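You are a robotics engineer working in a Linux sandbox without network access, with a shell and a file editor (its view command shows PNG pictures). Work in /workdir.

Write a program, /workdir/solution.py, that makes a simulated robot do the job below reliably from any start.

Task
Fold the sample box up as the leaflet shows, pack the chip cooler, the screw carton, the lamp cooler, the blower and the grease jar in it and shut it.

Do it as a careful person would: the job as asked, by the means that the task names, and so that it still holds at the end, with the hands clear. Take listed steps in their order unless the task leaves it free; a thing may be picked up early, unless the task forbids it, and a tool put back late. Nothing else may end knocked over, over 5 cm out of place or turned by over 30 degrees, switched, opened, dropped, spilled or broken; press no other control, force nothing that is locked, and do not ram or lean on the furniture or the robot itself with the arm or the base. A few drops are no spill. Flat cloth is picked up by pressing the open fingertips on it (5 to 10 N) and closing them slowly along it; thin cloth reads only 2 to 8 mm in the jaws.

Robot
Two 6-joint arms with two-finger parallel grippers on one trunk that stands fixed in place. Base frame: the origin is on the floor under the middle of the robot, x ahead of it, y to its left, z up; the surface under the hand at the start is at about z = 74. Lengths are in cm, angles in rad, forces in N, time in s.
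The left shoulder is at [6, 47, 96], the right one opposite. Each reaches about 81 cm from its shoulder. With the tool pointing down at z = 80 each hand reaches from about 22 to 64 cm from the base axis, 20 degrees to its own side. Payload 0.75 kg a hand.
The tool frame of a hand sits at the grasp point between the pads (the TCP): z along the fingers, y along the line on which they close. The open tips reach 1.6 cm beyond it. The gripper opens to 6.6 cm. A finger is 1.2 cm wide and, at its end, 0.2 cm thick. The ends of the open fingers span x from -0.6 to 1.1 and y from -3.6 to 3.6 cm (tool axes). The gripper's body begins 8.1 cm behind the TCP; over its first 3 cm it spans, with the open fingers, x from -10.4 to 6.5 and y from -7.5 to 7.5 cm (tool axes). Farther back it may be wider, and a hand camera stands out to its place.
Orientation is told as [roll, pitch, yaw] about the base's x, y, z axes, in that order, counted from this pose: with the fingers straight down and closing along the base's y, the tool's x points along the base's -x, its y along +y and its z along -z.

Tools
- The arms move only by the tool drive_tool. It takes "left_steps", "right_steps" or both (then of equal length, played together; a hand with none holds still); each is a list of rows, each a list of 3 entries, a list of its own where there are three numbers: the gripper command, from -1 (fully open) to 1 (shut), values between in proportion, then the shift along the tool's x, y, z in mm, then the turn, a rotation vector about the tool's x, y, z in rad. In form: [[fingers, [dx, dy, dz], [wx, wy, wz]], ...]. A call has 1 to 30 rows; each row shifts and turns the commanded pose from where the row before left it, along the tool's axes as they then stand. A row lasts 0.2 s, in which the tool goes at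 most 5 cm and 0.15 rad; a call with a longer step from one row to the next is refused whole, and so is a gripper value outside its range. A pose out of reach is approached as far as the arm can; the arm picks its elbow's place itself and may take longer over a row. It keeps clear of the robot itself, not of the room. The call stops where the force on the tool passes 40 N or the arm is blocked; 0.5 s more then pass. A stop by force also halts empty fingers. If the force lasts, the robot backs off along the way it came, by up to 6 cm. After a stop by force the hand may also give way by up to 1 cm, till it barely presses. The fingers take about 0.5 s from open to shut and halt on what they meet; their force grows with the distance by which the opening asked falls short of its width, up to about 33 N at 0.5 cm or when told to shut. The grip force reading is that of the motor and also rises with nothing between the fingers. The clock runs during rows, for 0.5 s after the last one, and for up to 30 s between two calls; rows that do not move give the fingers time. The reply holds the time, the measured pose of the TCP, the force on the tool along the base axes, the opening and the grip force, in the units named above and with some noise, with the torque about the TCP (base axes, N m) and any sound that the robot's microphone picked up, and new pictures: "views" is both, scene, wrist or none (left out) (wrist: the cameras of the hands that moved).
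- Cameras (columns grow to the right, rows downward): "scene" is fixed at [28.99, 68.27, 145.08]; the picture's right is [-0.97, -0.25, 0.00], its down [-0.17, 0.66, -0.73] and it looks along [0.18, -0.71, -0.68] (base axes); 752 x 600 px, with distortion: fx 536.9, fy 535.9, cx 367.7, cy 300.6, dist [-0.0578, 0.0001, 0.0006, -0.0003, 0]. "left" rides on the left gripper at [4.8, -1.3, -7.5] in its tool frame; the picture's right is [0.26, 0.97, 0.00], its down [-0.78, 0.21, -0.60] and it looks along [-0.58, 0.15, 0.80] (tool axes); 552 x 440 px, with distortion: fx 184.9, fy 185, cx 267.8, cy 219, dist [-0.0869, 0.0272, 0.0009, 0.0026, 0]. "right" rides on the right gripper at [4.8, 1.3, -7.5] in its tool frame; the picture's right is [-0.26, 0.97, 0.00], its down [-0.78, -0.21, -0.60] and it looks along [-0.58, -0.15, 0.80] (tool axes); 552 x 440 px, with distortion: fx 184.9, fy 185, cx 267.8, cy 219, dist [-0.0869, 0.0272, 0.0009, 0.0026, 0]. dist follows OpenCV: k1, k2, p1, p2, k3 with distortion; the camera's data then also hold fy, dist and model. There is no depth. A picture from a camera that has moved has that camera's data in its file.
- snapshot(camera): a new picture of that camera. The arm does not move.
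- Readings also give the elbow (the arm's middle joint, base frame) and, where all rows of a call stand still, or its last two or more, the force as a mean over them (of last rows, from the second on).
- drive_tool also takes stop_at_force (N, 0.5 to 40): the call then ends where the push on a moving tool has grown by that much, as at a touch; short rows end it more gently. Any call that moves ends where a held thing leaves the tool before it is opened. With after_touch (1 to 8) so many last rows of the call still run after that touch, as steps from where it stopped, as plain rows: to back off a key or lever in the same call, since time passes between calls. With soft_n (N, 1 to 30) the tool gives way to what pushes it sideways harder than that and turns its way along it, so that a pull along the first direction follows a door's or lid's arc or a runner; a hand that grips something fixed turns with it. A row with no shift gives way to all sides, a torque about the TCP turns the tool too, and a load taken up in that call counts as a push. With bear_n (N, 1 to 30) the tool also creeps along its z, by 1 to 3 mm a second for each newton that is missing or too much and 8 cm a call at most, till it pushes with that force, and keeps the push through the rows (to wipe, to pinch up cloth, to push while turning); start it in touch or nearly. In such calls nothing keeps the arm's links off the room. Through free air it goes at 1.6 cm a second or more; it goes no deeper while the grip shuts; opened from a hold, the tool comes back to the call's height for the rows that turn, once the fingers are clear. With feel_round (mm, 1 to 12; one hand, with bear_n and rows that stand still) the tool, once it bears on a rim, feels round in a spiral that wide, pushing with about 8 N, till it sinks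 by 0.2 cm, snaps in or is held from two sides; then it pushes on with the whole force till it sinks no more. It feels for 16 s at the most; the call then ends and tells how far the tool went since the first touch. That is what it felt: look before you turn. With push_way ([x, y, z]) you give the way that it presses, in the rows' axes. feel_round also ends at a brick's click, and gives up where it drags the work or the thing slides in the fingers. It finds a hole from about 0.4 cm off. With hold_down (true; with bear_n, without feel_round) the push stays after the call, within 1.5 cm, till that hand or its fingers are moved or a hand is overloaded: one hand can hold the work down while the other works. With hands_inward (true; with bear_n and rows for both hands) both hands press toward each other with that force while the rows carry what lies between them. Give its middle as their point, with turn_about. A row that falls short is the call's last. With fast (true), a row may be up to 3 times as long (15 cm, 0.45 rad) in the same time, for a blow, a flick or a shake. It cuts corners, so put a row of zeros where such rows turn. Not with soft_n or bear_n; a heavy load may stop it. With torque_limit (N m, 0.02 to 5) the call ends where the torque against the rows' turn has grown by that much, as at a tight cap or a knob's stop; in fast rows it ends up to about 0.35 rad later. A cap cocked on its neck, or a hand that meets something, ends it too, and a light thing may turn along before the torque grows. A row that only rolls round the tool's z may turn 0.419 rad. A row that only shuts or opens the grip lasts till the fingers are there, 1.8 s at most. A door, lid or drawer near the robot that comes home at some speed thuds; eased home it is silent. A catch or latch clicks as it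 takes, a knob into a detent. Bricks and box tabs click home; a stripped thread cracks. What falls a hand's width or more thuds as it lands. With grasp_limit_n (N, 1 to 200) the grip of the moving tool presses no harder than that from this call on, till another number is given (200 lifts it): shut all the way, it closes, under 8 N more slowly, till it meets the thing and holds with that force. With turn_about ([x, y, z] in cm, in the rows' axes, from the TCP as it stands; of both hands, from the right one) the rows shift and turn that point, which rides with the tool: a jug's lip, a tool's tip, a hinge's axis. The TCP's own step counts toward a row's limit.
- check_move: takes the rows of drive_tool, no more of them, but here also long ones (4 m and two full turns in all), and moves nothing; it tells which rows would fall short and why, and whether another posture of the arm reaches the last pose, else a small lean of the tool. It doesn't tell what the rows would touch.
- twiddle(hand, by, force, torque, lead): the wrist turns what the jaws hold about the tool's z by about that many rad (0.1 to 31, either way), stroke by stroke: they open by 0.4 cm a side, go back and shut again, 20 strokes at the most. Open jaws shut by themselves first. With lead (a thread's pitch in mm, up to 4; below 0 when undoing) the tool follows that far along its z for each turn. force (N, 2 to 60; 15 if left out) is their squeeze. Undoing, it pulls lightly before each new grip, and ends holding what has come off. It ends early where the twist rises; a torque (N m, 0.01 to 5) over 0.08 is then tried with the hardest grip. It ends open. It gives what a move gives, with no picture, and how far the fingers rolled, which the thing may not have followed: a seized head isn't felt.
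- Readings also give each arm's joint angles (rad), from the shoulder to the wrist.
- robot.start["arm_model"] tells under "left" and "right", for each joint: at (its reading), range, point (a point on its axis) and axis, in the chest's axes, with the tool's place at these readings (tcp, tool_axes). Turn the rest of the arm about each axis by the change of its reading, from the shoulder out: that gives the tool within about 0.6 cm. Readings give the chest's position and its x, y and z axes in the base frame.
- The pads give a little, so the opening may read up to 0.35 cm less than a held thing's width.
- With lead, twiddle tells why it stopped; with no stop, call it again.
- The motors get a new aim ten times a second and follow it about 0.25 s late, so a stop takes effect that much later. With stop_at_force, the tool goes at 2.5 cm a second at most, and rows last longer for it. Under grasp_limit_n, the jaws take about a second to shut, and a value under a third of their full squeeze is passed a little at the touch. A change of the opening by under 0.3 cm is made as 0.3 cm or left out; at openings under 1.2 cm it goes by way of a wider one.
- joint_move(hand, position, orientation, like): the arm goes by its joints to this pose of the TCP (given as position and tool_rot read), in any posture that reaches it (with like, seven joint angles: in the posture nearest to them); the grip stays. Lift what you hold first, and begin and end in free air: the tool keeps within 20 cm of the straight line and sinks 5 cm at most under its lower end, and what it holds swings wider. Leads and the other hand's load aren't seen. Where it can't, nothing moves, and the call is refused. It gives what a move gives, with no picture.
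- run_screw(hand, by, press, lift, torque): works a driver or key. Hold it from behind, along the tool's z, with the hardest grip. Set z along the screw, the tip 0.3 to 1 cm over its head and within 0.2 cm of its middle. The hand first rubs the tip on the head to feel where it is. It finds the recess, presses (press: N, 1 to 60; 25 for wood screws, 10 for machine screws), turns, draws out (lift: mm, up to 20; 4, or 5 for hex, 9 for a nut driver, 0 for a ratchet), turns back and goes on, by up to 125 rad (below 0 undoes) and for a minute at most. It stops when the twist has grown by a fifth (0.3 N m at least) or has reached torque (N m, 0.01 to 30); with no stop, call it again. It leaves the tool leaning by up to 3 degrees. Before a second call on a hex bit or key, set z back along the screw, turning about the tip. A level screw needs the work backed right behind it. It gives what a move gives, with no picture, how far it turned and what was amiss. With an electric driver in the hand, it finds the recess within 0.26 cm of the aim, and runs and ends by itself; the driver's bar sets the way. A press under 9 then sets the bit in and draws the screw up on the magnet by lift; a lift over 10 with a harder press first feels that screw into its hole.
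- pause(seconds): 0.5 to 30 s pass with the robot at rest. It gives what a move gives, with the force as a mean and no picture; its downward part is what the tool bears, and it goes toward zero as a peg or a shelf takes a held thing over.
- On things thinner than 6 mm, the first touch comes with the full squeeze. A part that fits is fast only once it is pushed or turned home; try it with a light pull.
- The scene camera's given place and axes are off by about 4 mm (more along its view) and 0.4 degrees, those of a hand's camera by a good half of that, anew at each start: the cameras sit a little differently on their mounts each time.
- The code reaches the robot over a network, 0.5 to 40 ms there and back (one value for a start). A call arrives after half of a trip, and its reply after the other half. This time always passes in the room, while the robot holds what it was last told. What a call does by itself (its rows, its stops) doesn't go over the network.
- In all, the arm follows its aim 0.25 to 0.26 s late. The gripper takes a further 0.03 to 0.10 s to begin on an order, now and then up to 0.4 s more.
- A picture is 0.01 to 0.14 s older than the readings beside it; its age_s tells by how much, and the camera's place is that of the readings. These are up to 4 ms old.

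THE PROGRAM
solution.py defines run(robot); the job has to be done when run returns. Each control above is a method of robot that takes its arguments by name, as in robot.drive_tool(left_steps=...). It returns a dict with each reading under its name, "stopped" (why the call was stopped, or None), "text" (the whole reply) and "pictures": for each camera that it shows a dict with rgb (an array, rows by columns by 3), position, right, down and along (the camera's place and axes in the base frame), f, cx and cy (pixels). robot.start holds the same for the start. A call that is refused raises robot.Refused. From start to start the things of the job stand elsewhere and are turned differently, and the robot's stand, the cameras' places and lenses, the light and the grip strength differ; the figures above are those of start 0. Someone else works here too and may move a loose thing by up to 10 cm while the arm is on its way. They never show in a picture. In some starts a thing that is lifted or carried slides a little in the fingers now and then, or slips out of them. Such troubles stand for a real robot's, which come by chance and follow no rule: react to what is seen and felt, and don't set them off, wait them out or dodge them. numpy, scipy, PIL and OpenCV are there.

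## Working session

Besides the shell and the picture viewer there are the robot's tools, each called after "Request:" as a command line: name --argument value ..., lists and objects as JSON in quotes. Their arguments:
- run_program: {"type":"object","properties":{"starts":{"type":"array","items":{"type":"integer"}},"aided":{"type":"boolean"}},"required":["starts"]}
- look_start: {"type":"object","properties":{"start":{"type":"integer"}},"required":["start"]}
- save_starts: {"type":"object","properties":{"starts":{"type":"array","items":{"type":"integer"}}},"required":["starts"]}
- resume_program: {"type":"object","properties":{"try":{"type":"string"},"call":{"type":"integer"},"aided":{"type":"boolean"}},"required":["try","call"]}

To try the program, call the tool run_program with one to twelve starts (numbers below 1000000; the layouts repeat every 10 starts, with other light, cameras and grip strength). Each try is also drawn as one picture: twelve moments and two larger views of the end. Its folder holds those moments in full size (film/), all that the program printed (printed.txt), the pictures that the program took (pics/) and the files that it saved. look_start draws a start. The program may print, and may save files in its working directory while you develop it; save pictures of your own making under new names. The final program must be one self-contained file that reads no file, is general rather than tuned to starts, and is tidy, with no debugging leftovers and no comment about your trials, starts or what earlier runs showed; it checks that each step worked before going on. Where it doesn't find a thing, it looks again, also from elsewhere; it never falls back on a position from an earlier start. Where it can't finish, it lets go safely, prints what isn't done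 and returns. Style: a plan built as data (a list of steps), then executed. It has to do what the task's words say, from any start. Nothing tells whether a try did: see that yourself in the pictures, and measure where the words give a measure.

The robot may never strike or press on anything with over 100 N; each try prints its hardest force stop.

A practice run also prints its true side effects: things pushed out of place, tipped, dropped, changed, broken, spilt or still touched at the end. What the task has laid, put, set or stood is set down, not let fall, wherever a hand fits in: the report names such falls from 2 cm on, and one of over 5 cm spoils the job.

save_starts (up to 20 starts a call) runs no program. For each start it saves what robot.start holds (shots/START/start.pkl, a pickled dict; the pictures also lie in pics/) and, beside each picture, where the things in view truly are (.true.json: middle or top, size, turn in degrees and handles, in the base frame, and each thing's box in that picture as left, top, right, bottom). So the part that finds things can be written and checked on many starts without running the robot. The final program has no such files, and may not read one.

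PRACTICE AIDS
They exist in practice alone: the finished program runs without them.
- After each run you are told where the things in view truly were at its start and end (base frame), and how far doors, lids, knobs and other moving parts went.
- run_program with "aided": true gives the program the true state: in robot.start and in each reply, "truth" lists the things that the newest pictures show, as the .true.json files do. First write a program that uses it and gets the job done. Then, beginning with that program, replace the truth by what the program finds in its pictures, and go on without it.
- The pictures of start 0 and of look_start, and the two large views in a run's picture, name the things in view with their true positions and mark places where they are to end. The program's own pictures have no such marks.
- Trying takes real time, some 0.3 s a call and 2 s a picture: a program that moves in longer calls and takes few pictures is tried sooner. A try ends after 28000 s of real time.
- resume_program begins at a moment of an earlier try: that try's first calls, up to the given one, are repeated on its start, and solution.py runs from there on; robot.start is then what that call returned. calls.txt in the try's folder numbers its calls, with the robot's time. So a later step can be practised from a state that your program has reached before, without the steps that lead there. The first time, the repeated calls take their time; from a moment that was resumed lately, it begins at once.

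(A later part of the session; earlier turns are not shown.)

Request:
run_program --starts '[500,501,502,503,504,505,506,507,508,509]'

```text
start 500: the program ran to its end; ended at 924 s after 494 calls; force stops 0; side effects: none; picture: runs/132_start500/film.png
truly, at the start (base frame, cm): sample box middle [41.3, 3.5, 74.1], turned 4.0 degrees; chip cooler middle [34.8, -24.4, 75.2], turned -83.0 degrees; sample box inside top [41.3, 3.7, 74.3], turned 4.0 degrees; screw carton middle [39.9, -33.1, 75.1], turned -101.0 degrees; lamp cooler middle [47.6, -24.3, 75.2], turned -84.0 degrees; blower middle [55.8, -20.5, 75.0], turned -103.0 degrees; grease jar middle [53.2, -37.1, 75.4], turned -64.0 degrees; sample box left side middle [28.6, 2.6, 74.1], turned to 0.0 degrees (shut 90.0, open 0.0); sample box left front ear middle [29.4, -8.6, 74.1], turned to -0.0 degrees (shut 90.0, open 0.0); sample box left back ear middle [27.9, 13.8, 74.1], turned to 0.0 degrees (shut 90.0, open 0.0); sample box front wall middle [42.1, -7.7, 74.1], turned to -0.0 degrees (shut 90.0, open 0.0); sample box wall top middle [42.3, -10.6, 74.1], turned to -0.0 degrees (shut 90.0, open 0.0); sample box back wall middle [40.6, 14.7, 74.1], turned to -0.0 degrees (shut 90.0, open 0.0); sample box inner wall middle [42.5, -13.4, 74.1], turned to -0.0 degrees (shut 90.0, open 0.0); sample box left lid wing middle [28.2, 24.9, 74.1], turned to 0.0 degrees (shut 90.0, open 0.0); sample box right side middle [54.0, 4.4, 74.1], turned to 0.0 degrees (shut 90.0, open 0.0)
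truly, at the end (base frame, cm): sample box middle [41.8, -1.7, 74.1], turned 3.0 degrees; sample box inside top [41.8, -1.6, 74.3], turned 3.0 degrees; sample box wall top middle [42.3, -10.1, 79.3], turned to 83.3 degrees (shut 90.0, open 0.0); sample box front wall middle [42.3, -10.4, 76.7], turned to 89.5 degrees (shut 90.0, open 0.0); sample box inner wall middle [42.2, -9.7, 76.8], turned to 95.8 degrees (shut 90.0, open 0.0); sample box back wall middle [41.3, 6.9, 76.7], turned to 89.2 degrees (shut 90.0, open 0.0)
truly, parts that move: sample box left side turns from 90 (shut) to 0 (open) degrees: 0 at the start, 0 to 140.8 on the way, 89.5 at the end; sample box left front ear turns from 90 (shut) to 0 (open) degrees: -0 at the start, -9.9 to 166.4 on the way, 89.6 at the end; sample box left back ear turns from 90 (shut) to 0 (open) degrees: 0 at the start, -10.1 to 165.4 on the way, 90.1 at the end; sample box front wall turns from 90 (shut) to 0 (open) degrees: -0 at the start, -0 to 90.6 on the way, 89.5 at the end; sample box wall top turns from 90 (shut) to 0 (open) degrees: -0 at the start, -0 to 84.7 on the way, 83.3 at the end; sample box back wall turns from 90 (shut) to 0 (open) degrees: -0 at the start, -1.7 to 90.5 on the way, 89.2 at the end; sample box inner wall turns from 90 (shut) to 0 (open) degrees: -0 at the start, -0 to 124.7 on the way, 95.8 at the end; sample box left lid wing turns from 90 (shut) to 0 (open) degrees: 0 at the start, 0 to 157.1 on the way, 93 at the end
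The box is folded, packed and shut.

start 501: the program ran to its end; ended at 941 s after 496 calls; force stops 0; side effects: none; picture: runs/132_start501/film.png
truly, at the start (base frame, cm): sample box middle [42.0, 3.9, 74.1], turned 13.0 degrees; chip cooler middle [36.5, -21.9, 75.2], turned -65.0 degrees; sample box inside top [42.0, 4.0, 74.3], turned 13.0 degrees; screw carton middle [42.6, -34.2, 75.1], turned -107.0 degrees; lamp cooler middle [46.3, -25.4, 75.2], turned -98.0 degrees; blower middle [60.3, -19.6, 75.0], turned -125.0 degrees; grease jar middle [57.0, -35.9, 75.4], turned -105.0 degrees; sample box left side middle [29.6, 1.0, 74.1], turned to 0.0 degrees (shut 90.0, open 0.0); sample box left front ear middle [32.1, -9.9, 74.1], turned to -0.0 degrees (shut 90.0, open 0.0); sample box front wall middle [44.5, -7.1, 74.1], turned to -0.0 degrees (shut 90.0, open 0.0); sample box wall top middle [45.2, -9.9, 74.1], turned to -0.0 degrees (shut 90.0, open 0.0); sample box left back ear middle [27.1, 11.9, 74.1], turned to 0.0 degrees (shut 90.0, open 0.0); sample box back wall middle [39.5, 14.8, 74.1], turned to -0.0 degrees (shut 90.0, open 0.0); sample box inner wall middle [45.8, -12.6, 74.1], turned to -0.0 degrees (shut 90.0, open 0.0); sample box right side middle [54.4, 6.7, 74.1], turned to 0.0 degrees (shut 90.0, open 0.0); sample box right front ear middle [56.9, -4.2, 74.1], turned to -0.0 degrees (shut 90.0, open 0.0)
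truly, at the end (base frame, cm): sample box middle [41.1, -2.4, 74.1], turned 0.0 degrees; sample box inside top [41.1, -2.2, 74.3], turned 0.0 degrees; sample box wall top middle [41.1, -10.7, 79.3], turned to 84.3 degrees (shut 90.0, open 0.0); sample box front wall middle [41.1, -11.1, 76.7], turned to 89.5 degrees (shut 90.0, open 0.0); sample box inner wall middle [41.1, -10.3, 76.8], turned to 94.8 degrees (shut 90.0, open 0.0); sample box back wall middle [41.2, 6.3, 76.7], turned to 89.7 degrees (shut 90.0, open 0.0)
truly, parts that move: sample box left side turns from 90 (shut) to 0 (open) degrees: 0 at the start, 0 to 139.7 on the way, 89.6 at the end; sample box left front ear turns from 90 (shut) to 0 (open) degrees: -0 at the start, -7.6 to 165.5 on the way, 89.6 at the end; sample box front wall turns from 90 (shut) to 0 (open) degrees: -0 at the start, -0 to 90.6 on the way, 89.5 at the end; sample box wall top turns from 90 (shut) to 0 (open) degrees: -0 at the start, -0 to 86 on the way, 84.3 at the end; sample box left back ear turns from 90 (shut) to 0 (open) degrees: 0 at the start, -7.8 to 164.5 on the way, 89.6 at the end; sample box back wall turns from 90 (shut) to 0 (open) degrees: -0 at the start, -1.8 to 90.5 on the way, 89.7 at the end; sample box inner wall turns from 90 (shut) to 0 (open) degrees: -0 at the start, -0 to 124.6 on the way, 94.8 at the end; sample box right side turns from 90 (shut) to 0 (open) degrees: 0 at the start, 0 to 142.1 on the way, 89.5 at the end
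The box is folded, packed and shut.

start 502: the program ran to its end; ended at 952 s after 505 calls; force stops 0; side effects: none; picture: runs/132_start502/film.png
truly, at the start (base frame, cm): sample box middle [45.5, 3.9, 74.1], turned 0.0 degrees; chip cooler middle [34.9, -27.6, 75.2], turned -71.0 degrees; sample box inside top [45.5, 4.0, 74.3], turned 0.0 degrees; screw carton middle [46.1, -31.2, 75.1], turned -122.0 degrees; lamp cooler middle [48.9, -22.2, 75.2], turned -76.0 degrees; blower middle [59.6, -18.5, 75.0], turned -126.0 degrees; grease jar middle [57.7, -33.8, 75.4], turned -109.0 degrees; sample box left side middle [32.8, 3.9, 74.1], turned to 0.0 degrees (shut 90.0, open 0.0); sample box left front ear middle [32.8, -7.4, 74.1], turned to -0.0 degrees (shut 90.0, open 0.0); sample box left back ear middle [32.9, 15.1, 74.1], turned to 0.0 degrees (shut 90.0, open 0.0); sample box front wall middle [45.5, -7.4, 74.1], turned to -0.0 degrees (shut 90.0, open 0.0); sample box back wall middle [45.6, 15.1, 74.1], turned to -0.0 degrees (shut 90.0, open 0.0); sample box wall top middle [45.5, -10.3, 74.1], turned to -0.0 degrees (shut 90.0, open 0.0); sample box inner wall middle [45.5, -13.1, 74.1], turned to -0.0 degrees (shut 90.0, open 0.0); sample box right side middle [58.2, 3.8, 74.1], turned to 0.0 degrees (shut 90.0, open 0.0); sample box left lid wing middle [33.9, 26.1, 74.1], turned to 0.0 degrees (shut 90.0, open 0.0)
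truly, at the end (base frame, cm): sample box middle [40.9, -1.8, 74.1], turned 1.0 degrees; sample box inside top [40.9, -1.7, 74.3], turned 1.0 degrees; sample box wall top middle [41.1, -10.2, 79.3], turned to 83.3 degrees (shut 90.0, open 0.0); sample box front wall middle [41.1, -10.5, 76.7], turned to 89.5 degrees (shut 90.0, open 0.0); sample box inner wall middle [41.1, -9.8, 76.8], turned to 95.8 degrees (shut 90.0, open 0.0); sample box back wall middle [40.7, 6.8, 76.7], turned to 89.8 degrees (shut 90.0, open 0.0)
truly, parts that move: sample box left side turns from 90 (shut) to 0 (open) degrees: 0 at the start, 0 to 140.1 on the way, 89.9 at the end; sample box left front ear turns from 90 (shut) to 0 (open) degrees: -0 at the start, -8.3 to 167.6 on the way, 89.6 at the end; sample box left back ear turns from 90 (shut) to 0 (open) degrees: 0 at the start, -8.5 to 167.6 on the way, 90 at the end; sample box front wall turns from 90 (shut) to 0 (open) degrees: -0 at the start, -0 to 90.6 on the way, 89.5 at the end; sample box back wall turns from 90 (shut) to 0 (open) degrees: -0 at the start, -1.7 to 90.5 on the way, 89.8 at the end; sample box wall top turns from 90 (shut) to 0 (open) degrees: -0 at the start, -0 to 85.1 on the way, 83.3 at the end; sample box inner wall turns from 90 (shut) to 0 (open) degrees: -0 at the start, -0 to 125.9 on the way, 95.8 at the end; sample box right side turns from 90 (shut) to 0 (open) degrees: 0 at the start, 0 to 140.8 on the way, 89.5 at the end
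The box is folded, packed and shut.

start 503: the program ran to its end; ended at 949 s after 499 calls; force stops 0; side effects: none; picture: runs/132_start503/film.png
truly, at the start (base frame, cm): sample box middle [43.2, 5.6, 74.1], turned 6.0 degrees; chip cooler middle [33.5, -22.9, 75.2], turned -62.0 degrees; sample box inside top [43.2, 5.8, 74.3], turned 6.0 degrees; screw carton middle [35.7, -34.8, 75.1], turned -73.0 degrees; lamp cooler middle [47.2, -22.1, 75.2], turned -85.0 degrees; blower middle [55.6, -20.0, 75.0], turned -75.0 degrees; grease jar middle [54.6, -37.5, 75.4], turned -120.0 degrees; sample box left side middle [30.6, 4.4, 74.1], turned to 0.0 degrees (shut 90.0, open 0.0); sample box left front ear middle [31.7, -6.8, 74.1], turned to -0.0 degrees (shut 90.0, open 0.0); sample box left back ear middle [29.5, 15.5, 74.1], turned to 0.0 degrees (shut 90.0, open 0.0); sample box front wall middle [44.3, -5.6, 74.1], turned to -0.0 degrees (shut 90.0, open 0.0); sample box back wall middle [42.1, 16.8, 74.1], turned to -0.0 degrees (shut 90.0, open 0.0); sample box wall top middle [44.6, -8.5, 74.1], turned to -0.0 degrees (shut 90.0, open 0.0); sample box inner wall middle [44.9, -11.3, 74.1], turned to -0.0 degrees (shut 90.0, open 0.0); sample box right side middle [55.9, 6.8, 74.1], turned to 0.0 degrees (shut 90.0, open 0.0); sample box left lid wing middle [29.4, 26.6, 74.1], turned to 0.0 degrees (shut 90.0, open 0.0)
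truly, at the end (base frame, cm): sample box middle [40.5, -1.5, 74.1], turned 2.0 degrees; sample box inside top [40.5, -1.3, 74.3], turned 2.0 degrees; sample box wall top middle [40.8, -9.8, 79.3], turned to 78.8 degrees (shut 90.0, open 0.0); sample box front wall middle [40.8, -10.1, 76.7], turned to 89.6 degrees (shut 90.0, open 0.0); sample box inner wall middle [40.8, -9.4, 76.9], turned to 100.3 degrees (shut 90.0, open 0.0); sample box back wall middle [40.2, 7.2, 76.7], turned to 89.7 degrees (shut 90.0, open 0.0)
truly, parts that move: sample box left side turns from 90 (shut) to 0 (open) degrees: 0 at the start, 0 to 140.4 on the way, 89.6 at the end; sample box left front ear turns from 90 (shut) to 0 (open) degrees: -0 at the start, -9 to 166.5 on the way, 89.6 at the end; sample box left back ear turns from 90 (shut) to 0 (open) degrees: 0 at the start, -9.2 to 165 on the way, 89.6 at the end; sample box front wall turns from 90 (shut) to 0 (open) degrees: -0 at the start, -0 to 90.6 on the way, 89.6 at the end; sample box back wall turns from 90 (shut) to 0 (open) degrees: -0 at the start, -1.8 to 90.5 on the way, 89.7 at the end; sample box wall top turns from 90 (shut) to 0 (open) degrees: -0 at the start, -0 to 80.3 on the way, 78.8 at the end; sample box inner wall turns from 90 (shut) to 0 (open) degrees: -0 at the start, -0 to 124.8 on the way, 100.3 at the end; sample box right side turns from 90 (shut) to 0 (open) degrees: 0 at the start, 0 to 142.6 on the way, 89.5 at the end
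The box is folded, packed and shut.

start 504: the program ran to its end; ended at 915 s after 488 calls; force stops 0; side effects: none; picture: runs/132_start504/film.png
truly, at the start (base frame, cm): sample box middle [41.3, 7.0, 74.1], turned -9.0 degrees; chip cooler middle [37.5, -23.6, 75.2], turned -95.0 degrees; sample box inside top [41.3, 7.2, 74.3], turned -9.0 degrees; screw carton middle [36.5, -35.3, 75.1], turned -85.0 degrees; lamp cooler middle [48.1, -20.3, 75.2], turned -67.0 degrees; blower middle [55.9, -26.2, 75.0], turned -68.0 degrees; grease jar middle [48.8, -33.4, 75.4], turned -93.0 degrees; sample box left side middle [28.7, 8.9, 74.1], turned to 0.0 degrees (shut 90.0, open 0.0); sample box front wall middle [39.6, -4.1, 74.1], turned to -0.0 degrees (shut 90.0, open 0.0); sample box left front ear middle [27.0, -2.2, 74.1], turned to -0.0 degrees (shut 90.0, open 0.0); sample box wall top middle [39.1, -7.0, 74.1], turned to -0.0 degrees (shut 90.0, open 0.0); sample box inner wall middle [38.7, -9.8, 74.1], turned to -0.0 degrees (shut 90.0, open 0.0); sample box back wall middle [43.0, 18.1, 74.1], turned to -0.0 degrees (shut 90.0, open 0.0); sample box left back ear middle [30.5, 20.0, 74.1], turned to 0.0 degrees (shut 90.0, open 0.0); sample box right side middle [53.9, 5.0, 74.1], turned to 0.0 degrees (shut 90.0, open 0.0); sample box right front ear middle [52.1, -6.1, 74.1], turned to -0.0 degrees (shut 90.0, open 0.0)
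truly, at the end (base frame, cm): sample box middle [40.9, -2.1, 74.1], turned 1.0 degrees; sample box inside top [40.9, -2.0, 74.3], turned 1.0 degrees; sample box wall top middle [41.0, -10.5, 79.3], turned to 84.8 degrees (shut 90.0, open 0.0); sample box front wall middle [41.0, -10.8, 76.7], turned to 89.5 degrees (shut 90.0, open 0.0); sample box inner wall middle [41.0, -10.1, 76.8], turned to 94.3 degrees (shut 90.0, open 0.0); sample box back wall middle [40.8, 6.5, 76.7], turned to 89.6 degrees (shut 90.0, open 0.0)
truly, parts that move: sample box left side turns from 90 (shut) to 0 (open) degrees: 0 at the start, 0 to 140.8 on the way, 89.5 at the end; sample box front wall turns from 90 (shut) to 0 (open) degrees: -0 at the start, -0 to 90.6 on the way, 89.5 at the end; sample box left front ear turns from 90 (shut) to 0 (open) degrees: -0 at the start, -9.9 to 166 on the way, 89.6 at the end; sample box wall top turns from 90 (shut) to 0 (open) degrees: -0 at the start, -0 to 86.6 on the way, 84.8 at the end; sample box inner wall turns from 90 (shut) to 0 (open) degrees: -0 at the start, -0 to 126.1 on the way, 94.3 at the end; sample box back wall turns from 90 (shut) to 0 (open) degrees: -0 at the start, -0.9 to 90.5 on the way, 89.6 at the end; sample box left back ear turns from 90 (shut) to 0 (open) degrees: 0 at the start, -10.1 to 167 on the way, 90 at the end; sample box right side turns from 90 (shut) to 0 (open) degrees: 0 at the start, 0 to 141.6 on the way, 89.5 at the end
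The box is folded, packed and shut.

start 505: the program ran to its end; ended at 1001 s after 542 calls; force stops 0; side effects: none; picture: runs/132_start505/film.png
truly, at the start (base frame, cm): sample box middle [44.3, 5.5, 74.1], turned -1.0 degrees; chip cooler middle [40.8, -25.3, 75.2], turned -91.0 degrees; sample box inside top [44.3, 5.7, 74.3], turned -1.0 degrees; screw carton middle [49.3, -33.8, 75.1], turned -88.0 degrees; lamp cooler middle [49.5, -19.9, 75.2], turned -71.0 degrees; blower middle [60.0, -19.5, 75.0], turned -92.0 degrees; grease jar middle [48.3, -26.9, 75.4], turned -87.0 degrees; sample box left side middle [31.6, 5.6, 74.1], turned to 0.0 degrees (shut 90.0, open 0.0); sample box left front ear middle [31.5, -5.6, 74.1], turned to -0.0 degrees (shut 90.0, open 0.0); sample box left back ear middle [31.8, 16.8, 74.1], turned to 0.0 degrees (shut 90.0, open 0.0); sample box inner wall middle [44.1, -11.5, 74.1], turned to -0.0 degrees (shut 90.0, open 0.0); sample box front wall middle [44.2, -5.7, 74.1], turned to -0.0 degrees (shut 90.0, open 0.0); sample box wall top middle [44.2, -8.6, 74.1], turned to -0.0 degrees (shut 90.0, open 0.0); sample box back wall middle [44.5, 16.7, 74.1], turned to -0.0 degrees (shut 90.0, open 0.0); sample box left lid wing middle [32.9, 27.9, 74.1], turned to 0.0 degrees (shut 90.0, open 0.0); sample box right front ear middle [56.9, -5.9, 74.1], turned to -0.0 degrees (shut 90.0, open 0.0)
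truly, at the end (base frame, cm): sample box middle [41.0, -2.6, 74.1], turned 0.0 degrees; sample box inside top [41.0, -2.4, 74.3], turned 0.0 degrees; sample box wall top middle [41.0, -11.0, 79.3], turned to 78.6 degrees (shut 90.0, open 0.0); sample box front wall middle [41.0, -11.3, 76.7], turned to 89.6 degrees (shut 90.0, open 0.0); sample box inner wall middle [41.0, -10.6, 76.9], turned to 100.4 degrees (shut 90.0, open 0.0); sample box back wall middle [40.9, 6.1, 76.7], turned to 89.3 degrees (shut 90.0, open 0.0)
truly, parts that move: sample box left side turns from 90 (shut) to 0 (open) degrees: 0 at the start, 0 to 139.5 on the way, 90 at the end; sample box left front ear turns from 90 (shut) to 0 (open) degrees: -0 at the start, -7.1 to 90 on the way, 89.6 at the end; sample box left back ear turns from 90 (shut) to 0 (open) degrees: 0 at the start, -7.3 to 166.1 on the way, 90 at the end; sample box inner wall turns from 90 (shut) to 0 (open) degrees: -0 at the start, -0 to 125.4 on the way, 100.4 at the end; sample box front wall turns from 90 (shut) to 0 (open) degrees: -0 at the start, -0 to 90.5 on the way, 89.6 at the end; sample box wall top turns from 90 (shut) to 0 (open) degrees: -0 at the start, -0 to 80.1 on the way, 78.6 at the end; sample box back wall turns from 90 (shut) to 0 (open) degrees: -0 at the start, -1.8 to 90.5 on the way, 89.3 at the end; sample box left lid wing turns from 90 (shut) to 0 (open) degrees: 0 at the start, 0 to 162.1 on the way, 96.7 at the end
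The box is folded, packed and shut.

start 506: the program ran to its end; ended at 959 s after 506 calls; force stops 0; side effects: none; picture: runs/132_start506/film.png
truly, at the start (base frame, cm): sample box middle [46.0, 6.7, 74.1], turned -11.0 degrees; chip cooler middle [38.1, -25.0, 75.2], turned -96.0 degrees; sample box inside top [46.1, 6.9, 74.3], turned -11.0 degrees; screw carton middle [50.5, -34.7, 75.1], turned -117.0 degrees; lamp cooler middle [48.2, -24.3, 75.2], turned -84.0 degrees; blower middle [61.3, -17.0, 75.0], turned -97.0 degrees; grease jar middle [57.6, -36.2, 75.4], turned -120.0 degrees; sample box left front ear middle [31.4, -1.8, 74.1], turned to -0.0 degrees (shut 90.0, open 0.0); sample box left side middle [33.6, 9.2, 74.1], turned to 0.0 degrees (shut 90.0, open 0.0); sample box front wall middle [43.8, -4.3, 74.1], turned to -0.0 degrees (shut 90.0, open 0.0); sample box wall top middle [43.3, -7.1, 74.1], turned to -0.0 degrees (shut 90.0, open 0.0); sample box inner wall middle [42.7, -9.9, 74.1], turned to -0.0 degrees (shut 90.0, open 0.0); sample box left back ear middle [35.8, 20.2, 74.1], turned to 0.0 degrees (shut 90.0, open 0.0); sample box back wall middle [48.3, 17.7, 74.1], turned to -0.0 degrees (shut 90.0, open 0.0); sample box right front ear middle [56.3, -6.8, 74.1], turned to -0.0 degrees (shut 90.0, open 0.0); sample box right side middle [58.5, 4.2, 74.1], turned to 0.0 degrees (shut 90.0, open 0.0)
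truly, at the end (base frame, cm): sample box middle [40.8, -1.3, 74.1], turned 1.0 degrees; sample box inside top [40.8, -1.2, 74.3], turned 1.0 degrees; sample box wall top middle [41.0, -9.7, 79.3], turned to 79.2 degrees (shut 90.0, open 0.0); sample box front wall middle [41.0, -10.0, 76.7], turned to 89.5 degrees (shut 90.0, open 0.0); sample box inner wall middle [41.0, -9.3, 76.9], turned to 99.8 degrees (shut 90.0, open 0.0); sample box back wall middle [40.6, 7.4, 76.7], turned to 89.0 degrees (shut 90.0, open 0.0)
truly, parts that move: sample box left front ear turns from 90 (shut) to 0 (open) degrees: -0 at the start, -11.6 to 169.3 on the way, 89.6 at the end; sample box left side turns from 90 (shut) to 0 (open) degrees: 0 at the start, 0 to 141.6 on the way, 89.6 at the end; sample box front wall turns from 90 (shut) to 0 (open) degrees: -0 at the start, -0 to 90.6 on the way, 89.5 at the end; sample box wall top turns from 90 (shut) to 0 (open) degrees: -0 at the start, -0 to 80.6 on the way, 79.2 at the end; sample box inner wall turns from 90 (shut) to 0 (open) degrees: -0 at the start, -0 to 124.6 on the way, 99.8 at the end; sample box left back ear turns from 90 (shut) to 0 (open) degrees: 0 at the start, -11.8 to 167.2 on the way, 90 at the end; sample box back wall turns from 90 (shut) to 0 (open) degrees: -0 at the start, -1.7 to 90.5 on the way, 89 at the end; sample box right front ear turns from 90 (shut) to 0 (open) degrees: -0 at the start, -4.4 to 166.8 on the way, 89.6 at the end
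The box is folded, packed and shut.

start 507: the program ran to its end; ended at 958 s after 523 calls; force stops 0; side effects: none; picture: runs/132_start507/film.png
truly, at the start (base frame, cm): sample box middle [47.7, 5.3, 74.1], turned -3.0 degrees; chip cooler middle [38.0, -20.7, 75.2], turned -107.0 degrees; sample box inside top [47.7, 5.5, 74.3], turned -3.0 degrees; screw carton middle [40.5, -32.7, 75.1], turned -101.0 degrees; lamp cooler middle [49.4, -21.7, 75.2], turned -74.0 degrees; blower middle [57.9, -20.9, 75.0], turned -125.0 degrees; grease jar middle [64.0, -30.4, 75.4], turned -112.0 degrees; sample box left side middle [35.0, 6.0, 74.1], turned to 0.0 degrees (shut 90.0, open 0.0); sample box left front ear middle [34.4, -5.2, 74.1], turned to -0.0 degrees (shut 90.0, open 0.0); sample box front wall middle [47.1, -5.9, 74.1], turned to -0.0 degrees (shut 90.0, open 0.0); sample box left back ear middle [35.6, 17.2, 74.1], turned to 0.0 degrees (shut 90.0, open 0.0); sample box wall top middle [46.9, -8.8, 74.1], turned to -0.0 degrees (shut 90.0, open 0.0); sample box inner wall middle [46.8, -11.6, 74.1], turned to -0.0 degrees (shut 90.0, open 0.0); sample box back wall middle [48.3, 16.5, 74.1], turned to -0.0 degrees (shut 90.0, open 0.0); sample box right side middle [60.4, 4.6, 74.1], turned to 0.0 degrees (shut 90.0, open 0.0); sample box left lid wing middle [37.3, 28.2, 74.1], turned to 0.0 degrees (shut 90.0, open 0.0)
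truly, at the end (base frame, cm): sample box middle [40.5, -1.4, 74.1], turned 0.0 degrees; sample box inside top [40.5, -1.2, 74.3], turned 0.0 degrees; sample box wall top middle [40.5, -9.7, 79.3], turned to 82.5 degrees (shut 90.0, open 0.0); sample box front wall middle [40.5, -10.0, 76.7], turned to 89.5 degrees (shut 90.0, open 0.0); sample box inner wall middle [40.5, -9.3, 76.8], turned to 96.6 degrees (shut 90.0, open 0.0); sample box back wall middle [40.4, 7.4, 76.7], turned to 87.7 degrees (shut 90.0, open 0.0)
truly, parts that move: sample box left side turns from 90 (shut) to 0 (open) degrees: 0 at the start, 0 to 141.2 on the way, 89.9 at the end; sample box left front ear turns from 90 (shut) to 0 (open) degrees: -0 at the start, -10.8 to 167.2 on the way, 89.6 at the end; sample box front wall turns from 90 (shut) to 0 (open) degrees: -0 at the start, -0 to 90.6 on the way, 89.5 at the end; sample box left back ear turns from 90 (shut) to 0 (open) degrees: 0 at the start, -11 to 168.7 on the way, 90 at the end; sample box wall top turns from 90 (shut) to 0 (open) degrees: -0 at the start, -0 to 84.2 on the way, 82.5 at the end; sample box inner wall turns from 90 (shut) to 0 (open) degrees: -0 at the start, -0 to 126.6 on the way, 96.6 at the end; sample box back wall turns from 90 (shut) to 0 (open) degrees: -0 at the start, -1.8 to 90.5 on the way, 87.7 at the end; sample box right side turns from 90 (shut) to 0 (open) degrees: 0 at the start, 0 to 142.4 on the way, 89.6 at the end
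The box is folded, packed and shut.

start 508: the program ran to its end; ended at 933 s after 501 calls; force stops 0; side effects: none; picture: runs/132_start508/film.png
truly, at the start (base frame, cm): sample box middle [43.1, 4.1, 74.1], turned -23.0 degrees; chip cooler middle [35.2, -19.4, 75.2], turned -79.0 degrees; sample box inside top [43.1, 4.2, 74.3], turned -23.0 degrees; screw carton middle [37.5, -32.5, 75.1], turned -84.0 degrees; lamp cooler middle [45.8, -23.9, 75.2], turned -129.0 degrees; blower middle [62.5, -19.5, 75.0], turned -63.0 degrees; grease jar middle [51.0, -33.5, 75.4], turned -76.0 degrees; sample box left side middle [31.4, 9.0, 74.1], turned to 0.0 degrees (shut 90.0, open 0.0); sample box left front ear middle [27.0, -1.3, 74.1], turned to -0.0 degrees (shut 90.0, open 0.0); sample box front wall middle [38.7, -6.3, 74.1], turned to -0.0 degrees (shut 90.0, open 0.0); sample box wall top middle [37.6, -8.9, 74.1], turned to -0.0 degrees (shut 90.0, open 0.0); sample box left back ear middle [35.7, 19.3, 74.1], turned to 0.0 degrees (shut 90.0, open 0.0); sample box back wall middle [47.5, 14.4, 74.1], turned to -0.0 degrees (shut 90.0, open 0.0); sample box inner wall middle [36.5, -11.5, 74.1], turned to -0.0 degrees (shut 90.0, open 0.0); sample box right side middle [54.8, -0.9, 74.1], turned to 0.0 degrees (shut 90.0, open 0.0); sample box right front ear middle [50.4, -11.2, 74.1], turned to -0.0 degrees (shut 90.0, open 0.0)
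truly, at the end (base frame, cm): sample box middle [41.9, -2.4, 74.1], turned 0.0 degrees; sample box inside top [41.9, -2.2, 74.3], turned 0.0 degrees; sample box wall top middle [41.9, -10.7, 79.3], turned to 79.9 degrees (shut 90.0, open 0.0); sample box front wall middle [41.9, -11.1, 76.7], turned to 89.5 degrees (shut 90.0, open 0.0); sample box inner wall middle [41.9, -10.4, 76.9], turned to 99.2 degrees (shut 90.0, open 0.0); sample box lid flap middle [41.9, -9.9, 77.1], turned to 87.0 degrees (shut 90.0, open 0.0); sample box back wall middle [42.0, 6.4, 76.7], turned to 87.5 degrees (shut 90.0, open 0.0)
truly, parts that move: sample box left side turns from 90 (shut) to 0 (open) degrees: 0 at the start, 0 to 140.7 on the way, 89.9 at the end; sample box left front ear turns from 90 (shut) to 0 (open) degrees: -0 at the start, -9.7 to 164.5 on the way, 89.6 at the end; sample box front wall turns from 90 (shut) to 0 (open) degrees: -0 at the start, -0 to 90.6 on the way, 89.5 at the end; sample box wall top turns from 90 (shut) to 0 (open) degrees: -0 at the start, -0 to 81.3 on the way, 79.9 at the end; sample box left back ear turns from 90 (shut) to 0 (open) degrees: 0 at the start, -9.9 to 166.5 on the way, 90.1 at the end; sample box back wall turns from 90 (shut) to 0 (open) degrees: -0 at the start, -1.8 to 91 on the way, 87.5 at the end; sample box inner wall turns from 90 (shut) to 0 (open) degrees: -0 at the start, -0 to 125.1 on the way, 99.2 at the end; sample box right side turns from 90 (shut) to 0 (open) degrees: 0 at the start, 0 to 137.4 on the way, 89.9 at the end
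The box is folded, packed and shut.

start 509: the program ran to its end; ended at 981 s after 518 calls; force stops 0; side effects: none; picture: runs/132_start509/film.png
truly, at the start (base frame, cm): sample box middle [42.6, 2.2, 74.1], turned -15.0 degrees; chip cooler middle [37.8, -20.7, 75.2], turned -95.0 degrees; sample box inside top [42.7, 2.4, 74.3], turned -15.0 degrees; screw carton middle [33.6, -32.4, 75.1], turned -96.0 degrees; lamp cooler middle [48.7, -23.3, 75.2], turned -96.0 degrees; blower middle [58.6, -18.1, 75.0], turned -102.0 degrees; grease jar middle [48.9, -35.5, 75.4], turned -87.0 degrees; sample box left side middle [30.3, 5.5, 74.1], turned to 0.0 degrees (shut 90.0, open 0.0); sample box left front ear middle [27.4, -5.3, 74.1], turned to -0.0 degrees (shut 90.0, open 0.0); sample box left back ear middle [33.3, 16.3, 74.1], turned to 0.0 degrees (shut 90.0, open 0.0); sample box front wall middle [39.7, -8.6, 74.1], turned to -0.0 degrees (shut 90.0, open 0.0); sample box wall top middle [38.9, -11.4, 74.1], turned to -0.0 degrees (shut 90.0, open 0.0); sample box inner wall middle [38.2, -14.2, 74.1], turned to -0.0 degrees (shut 90.0, open 0.0); sample box back wall middle [45.6, 13.0, 74.1], turned to -0.0 degrees (shut 90.0, open 0.0); sample box left lid wing middle [37.2, 26.7, 74.1], turned to 0.0 degrees (shut 90.0, open 0.0); sample box right side middle [54.9, -1.1, 74.1], turned to 0.0 degrees (shut 90.0, open 0.0)
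truly, at the end (base frame, cm): sample box middle [40.8, -1.3, 74.1], turned 2.0 degrees; sample box inside top [40.8, -1.2, 74.3], turned 2.0 degrees; sample box wall top middle [41.0, -9.7, 79.3], turned to 82.3 degrees (shut 90.0, open 0.0); sample box front wall middle [41.1, -10.0, 76.7], turned to 89.5 degrees (shut 90.0, open 0.0); sample box inner wall middle [41.0, -9.3, 76.8], turned to 96.9 degrees (shut 90.0, open 0.0); sample box lid flap middle [41.0, -8.9, 76.5], turned to 86.4 degrees (shut 90.0, open 0.0); sample box back wall middle [40.5, 7.4, 76.7], turned to 88.8 degrees (shut 90.0, open 0.0)
truly, parts that move: sample box left side turns from 90 (shut) to 0 (open) degrees: 0 at the start, 0 to 140.6 on the way, 89.6 at the end; sample box left front ear turns from 90 (shut) to 0 (open) degrees: -0 at the start, -9.4 to 166.9 on the way, 89.6 at the end; sample box left back ear turns from 90 (shut) to 0 (open) degrees: 0 at the start, -9.6 to 166 on the way, 89.5 at the end; sample box front wall turns from 90 (shut) to 0 (open) degrees: -0 at the start, -0 to 90.6 on the way, 89.5 at the end; sample box wall top turns from 90 (shut) to 0 (open) degrees: -0 at the start, -0 to 83.8 on the way, 82.3 at the end; sample box inner wall turns from 90 (shut) to 0 (open) degrees: -0 at the start, -0 to 127.1 on the way, 96.9 at the end; sample box back wall turns from 90 (shut) to 0 (open) degrees: -0 at the start, -1.7 to 90.5 on the way, 88.8 at the end; sample box left lid wing turns from 90 (shut) to 0 (open) degrees: 0 at the start, -0.3 to 159.3 on the way, 94 at the end
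The box is folded, packed and shut.
```

```bash
cd /workdir/dev; cat ver.py; ./ver.py 132; md5sum ../solution.py; ls ../runs/132_start508/film; for d in ../runs/132_start50*; do echo -n "$(basename $d) stops/slips: "; grep -ciE 'stopped|left the tool|thud' $d/calls.txt; done
```

```text
#!/usr/bin/env python3
"""ver.py RUN: last look into the box and the end view of each start"""
import sys,glob,json,numpy as np
from PIL import Image,ImageDraw
ds=sorted(glob.glob(f'/workdir/runs/{sys.argv[1]}_start*')); S=200; cols=3
m=Image.new('RGB',(cols*2*S,S*((len(ds)+cols-1)//cols)))
def crop(f,P,r):
    j=json.load(open(f[:-4]+'.json')); d=np.array(P)-j['position']; x,y,z=[d@j[k] for k in('right','down','along')]
    u,v,h=j['cx']+j['f']*x/z,j['cy']+j['f']*y/z,j['f']*r/z
    return Image.open(f).convert('RGB').crop((int(u-h),int(v-h),int(u+h),int(v+h))).resize((S,S),Image.LANCZOS)
for k,d in enumerate(ds):
    R=sorted(glob.glob(d+'/pics/*_right.png'),key=lambda f:int(f.split('/')[-1].split('_')[0]))
    z=lambda f:json.load(open(f[:-4]+'.json'))['position'][2]
    al=lambda f:np.array(json.load(open(f[:-4]+'.json'))['along'])
    a=[f for f in R if 94<z(f)<102 and al(f)@al(R[-1])>0.985][-1]
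    b=sorted(glob.glob(d+'/pics/*_left.png'),key=lambda f:int(f.split('/')[-1].split('_')[0]))[-1]
    for i,im in enumerate((crop(a,[41,-1.8,76],13),crop(R[-1],[41,-1.8,78],15))):
        ImageDraw.Draw(im).text((3,3),d.split('start')[-1],fill=(255,255,0)); m.paste(im,(((k%cols)*2+i)*S,(k//cols)*S))
m.save('/tmp/m.png')
d15c13d0b133a3639f6cf7cf3ccb7231  ../solution.py
00_0s.png
01_101s.png
02_178s.png
03_323s.png
04_393s.png
05_511s.png
06_626s.png
07_680s.png
08_763s.png
09_844s.png
10_931s.png
11_933s.png
132_start500 stops/slips: 0
132_start501 stops/slips: 0
132_start502 stops/slips: 0
132_start503 stops/slips: 0
132_start504 stops/slips: 0
132_start505 stops/slips: 0
132_start506 stops/slips: 0
132_start507 stops/slips: 0
132_start508 stops/slips: 0
132_start509 stops/slips: 0
```

View /tmp/m.png

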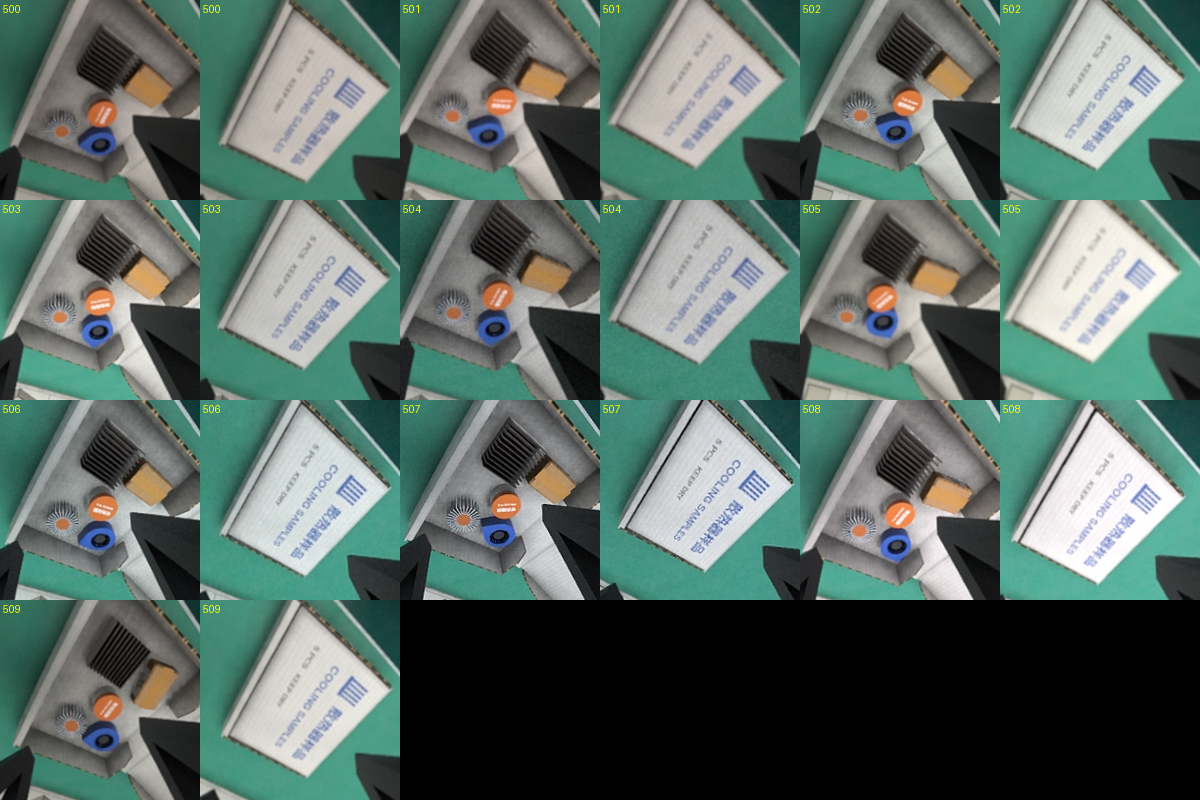

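View /workdir/runs/132_start508/film.png

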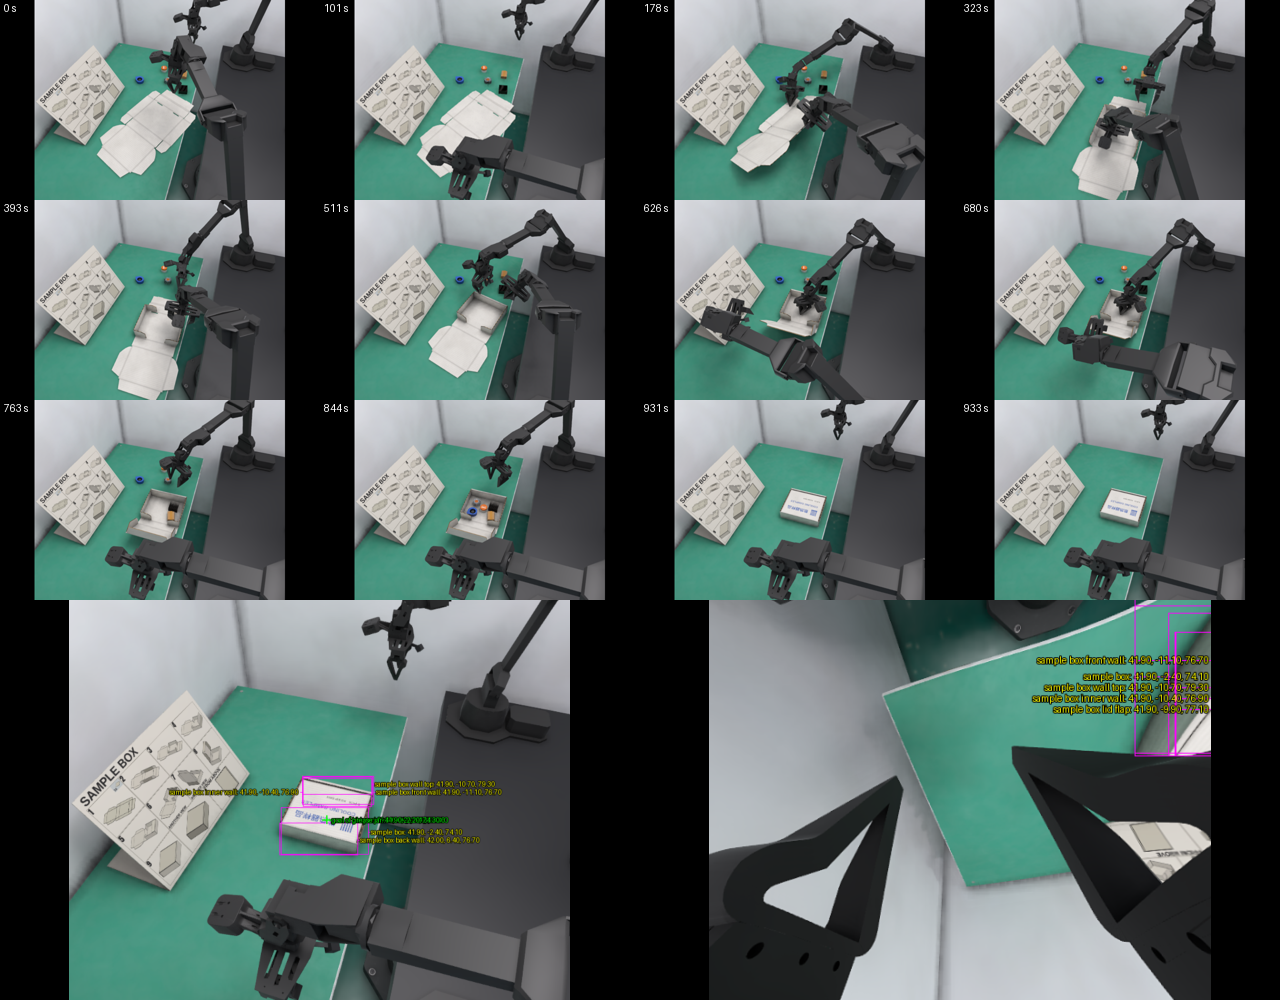

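```bash
cd /workdir/dev; cat shut.py
```

```text
LID_HELD = (89, 65, 4.5, 54, 5.3)


class Closer(Packer):
    """Shuts the box: the left hand brings the lid over and backs it, the right steers the tuck in."""

    def across_box(s, arm, tips, pitch, toward):
        """Poses with the open fingertips side by side at these points, pointing along the box (y = toward)."""
        ways = [[s.box.pose @ tip_pose(frame(lean(90 * toward, 90 - pitch), [flip, 0, 0]), p) for p in tips] for flip in FLIPS]
        return min(ways, key=lambda poses: effort(arm, poses))

    def lid_push(s, flip, back, lid, d, pitch, gap, off=0.0):
        """The pose in which the upper fingertip touches the lid d from its crease, or, below zero, the back wall."""
        R = s.box.pose[:3, :3] @ frame(lean(-90, 90 - pitch), [0, 0, flip])
        spot = xf(s.box.frames(back=back, lid=lid)[IX['lid' if d > 0 else 'back']], [0, HY + WALL + d, -0.25 - off])
        return tip_pose(R, spot, TIP + [0, flip * gap / 2, 0])

    def guide_lid(s, flip, stations, speed=1.5):
        s.rig.move({s.left: [s.lid_push(flip, *station) for station in stations]}, width=[station[4] for station in stations], speed=speed, rest=2)
        where(s, s.left, 'lid')

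    def tuck_push(s, flip, lid, angle, off):
        """The pose and opening in which one fingertip is on the tuck's face and the other on the lid's."""
        H, roll = crease(s.box.frames(lid=lid), 'tuck', 0), rad(28)
        front = ry(-rad(angle)) @ [2.8, 0, -0.2 - off]
        gap = max(3.5, (front[2] + 0.25 + off) / math.cos(roll))
        return H @ tip_pose(ry(roll) @ frame([-1, 0, 0], [0, 0, flip]), front, TIP + [0, flip * gap / 2, 0]), gap

    def lower_lid(s):
        """Raises the back wall and brings the lid down till the wings are in, with the left jaws astride its crease."""
        left, right = s.left, s.right
        stop = s.across_box(right, [[0, -HY - 3, 5], [0, -HY - 0.7, 2.5]], 45, 1)
        back, lid = s.box['back'], s.box['lid']
        if back + lid < 60:
            rise = [(back, lid, 22, 25, 2.5, 2.5), (back, lid, 15, 25, 2.5, 2.5), (back + 15, lid, 14, 28, 2.5), (65, lid, 12, 32, 3), (89, lid + 5, 11, 38, 3)]
        else:
            rise = [(back, lid, 3, 36, 0, 4), (back, lid, 2.5, 36, 0), (62, lid + 5, 2, 35, 0), (62, lid, 0.1, 34, 0), (64, lid, -0.8, 34, 0),
                    (91, lid, -0.8, 36, 0), (91, lid + 5, 0.8, 38, 0)]
        sink = [(89, lid + 5, 4.5, 40, 4), (89, max(40, lid + 5), 4.5, 46, 6.1), (89, 65, 4.5, 54, 6.1), LID_HELD]
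        flip = min(FLIPS, key=lambda f: effort(left, [s.lid_push(f, *station) for station in rise + sink]))
        note('lower', flip, round(effort(left, [s.lid_push(flip, *station) for station in rise + sink]), 1), round(effort(right, stop), 1))
        s.go(right, stop[0], width=OPEN)
        s.rig.move({right: stop[1]})
        s.go(left, s.lid_push(flip, *rise[0]), width=rise[0][4], margin=1, grasp_limit_n=200)
        for stations in (rise[1:], sink[:1], sink[1:3], sink[3:]):
            s.guide_lid(flip, stations)
        s.rig.move({right: backed(stop[0], 5)})
        for name in ('near_back', 'far_back', 'near_wing', 'far_wing'):
            s.box.expect(name, 90, 0)
        return flip

    def expect_lid(s, tuck, doubt):
        s.box.expect('back', 88, 3)
        s.box.expect('lid', 63, 6)
        s.box.expect('tuck', tuck, doubt)

    def bend_tuck(s, flip):
        """Bends the tuck past a right angle, and returns whether it is seen to be so."""
        right, lid, tuck = s.right, s.box['lid'], s.box['tuck']
        path, gaps = zip(*[s.tuck_push(flip, lid, *station) for station in ((tuck, 1.0), (tuck, 0), (max(tuck, 75), 0), (92, 0), (108, 0))])
        s.rig.move({right: list(path[:2])}, width=gaps[:2], speed=1.5, grasp_limit_n=200)
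        for T, gap in zip(path[2:], gaps[2:]):
            s.rig.move({right: T}, width=gap, speed=0.7, push={right: right.push + 0.65 * s.box.pose[:3, 1]}, rest=1)
            s.rig.insist(right, 6)
            where(s, right, f'bent {np.round(right.push,1)}')
        s.expect_lid(100, 25)
        s.look(right, slid=0.5)
        return s.box['tuck'] > 88

    def press_home(s, flip, lid_flip):
        """Steers the bent tuck in behind the front wall and presses the lid down; returns whether it went home."""
        left, right = s.left, s.right
        s.rig.move({right: s.tuck_push(flip, 168 - s.box['back'], 108, 0)[0], left: s.lid_push(lid_flip, 89, 78, 4.5, 58, 5.3)}, speed=0.7, rest=2)
        where(s, right, 'entered')
        s.rig.move({right: backed(right.aim, 6), left: s.lid_push(lid_flip, 89, 88, 4.5, 62, 5.3)}, push={right: [0, 0, 0]}, speed=1.5, rest=2)
        where(s, left, 'down')
        s.box.expect('lid', 88, 4)
        s.box.expect('tuck', 90, 4)
        above, on = s.across_box(right, [[0, -6, WALL + h] for h in (5, 0.5)], 65, 1)
        s.go(right, above, width=OPEN)
        s.rig.move({right: on}, speed=1.0)
        s.rig.move({right: [on] * 2}, push={right: [0, 0, -8]}, rest=2)
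        s.rig.dwell(10)
        home = right.now[2, 3] < on[2, 3] + 0.1
        where(s, right, 'pressed')
        s.rig.move({right: above}, push={right: [0, 0, 0]})
        return home

    def tuck_in(s, lid_flip):
        """Gets the tuck in, starting again from the half-shut lid as long as it misses."""
        left, right = s.left, s.right
        s.expect_lid(55, 20)
        flip = min(FLIPS, key=lambda f: effort(right, [s.tuck_push(f, lid, 90, 0)[0] for lid in (65, 78)]))
        note('tuck', flip, round(effort(right, [s.tuck_push(flip, lid, 90, 0)[0] for lid in (65, 78)]), 1))
        for attempt in range(5):
            s.go(right, backed(s.tuck_push(flip, s.box['lid'], s.box['tuck'], 0)[0], 6), width=4, rest=1)
            s.look(right, left, slid=0.5)
            if s.bend_tuck(flip) and s.press_home(flip, lid_flip):
                return
            s.rig.move({right: backed(right.aim, 7)}, push={right: [0, 0, 0]})
            s.guide_lid(lid_flip, [LID_HELD])
            s.expect_lid(55, 20)
        raise Failed('the tuck does not go in')

    def shut(s):
        """Shuts the lid, and sees that it stays shut when the hands have gone."""
        for attempt in range(3):
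            if s.box['back'] > 82 and s.box['back'] + s.box['lid'] > 174:
                return
            s.tuck_in(s.lower_lid())
            s.let_go()
            s.inspect(['back', 'lid', 'tuck'])
        raise Failed('the lid does not stay shut')
```

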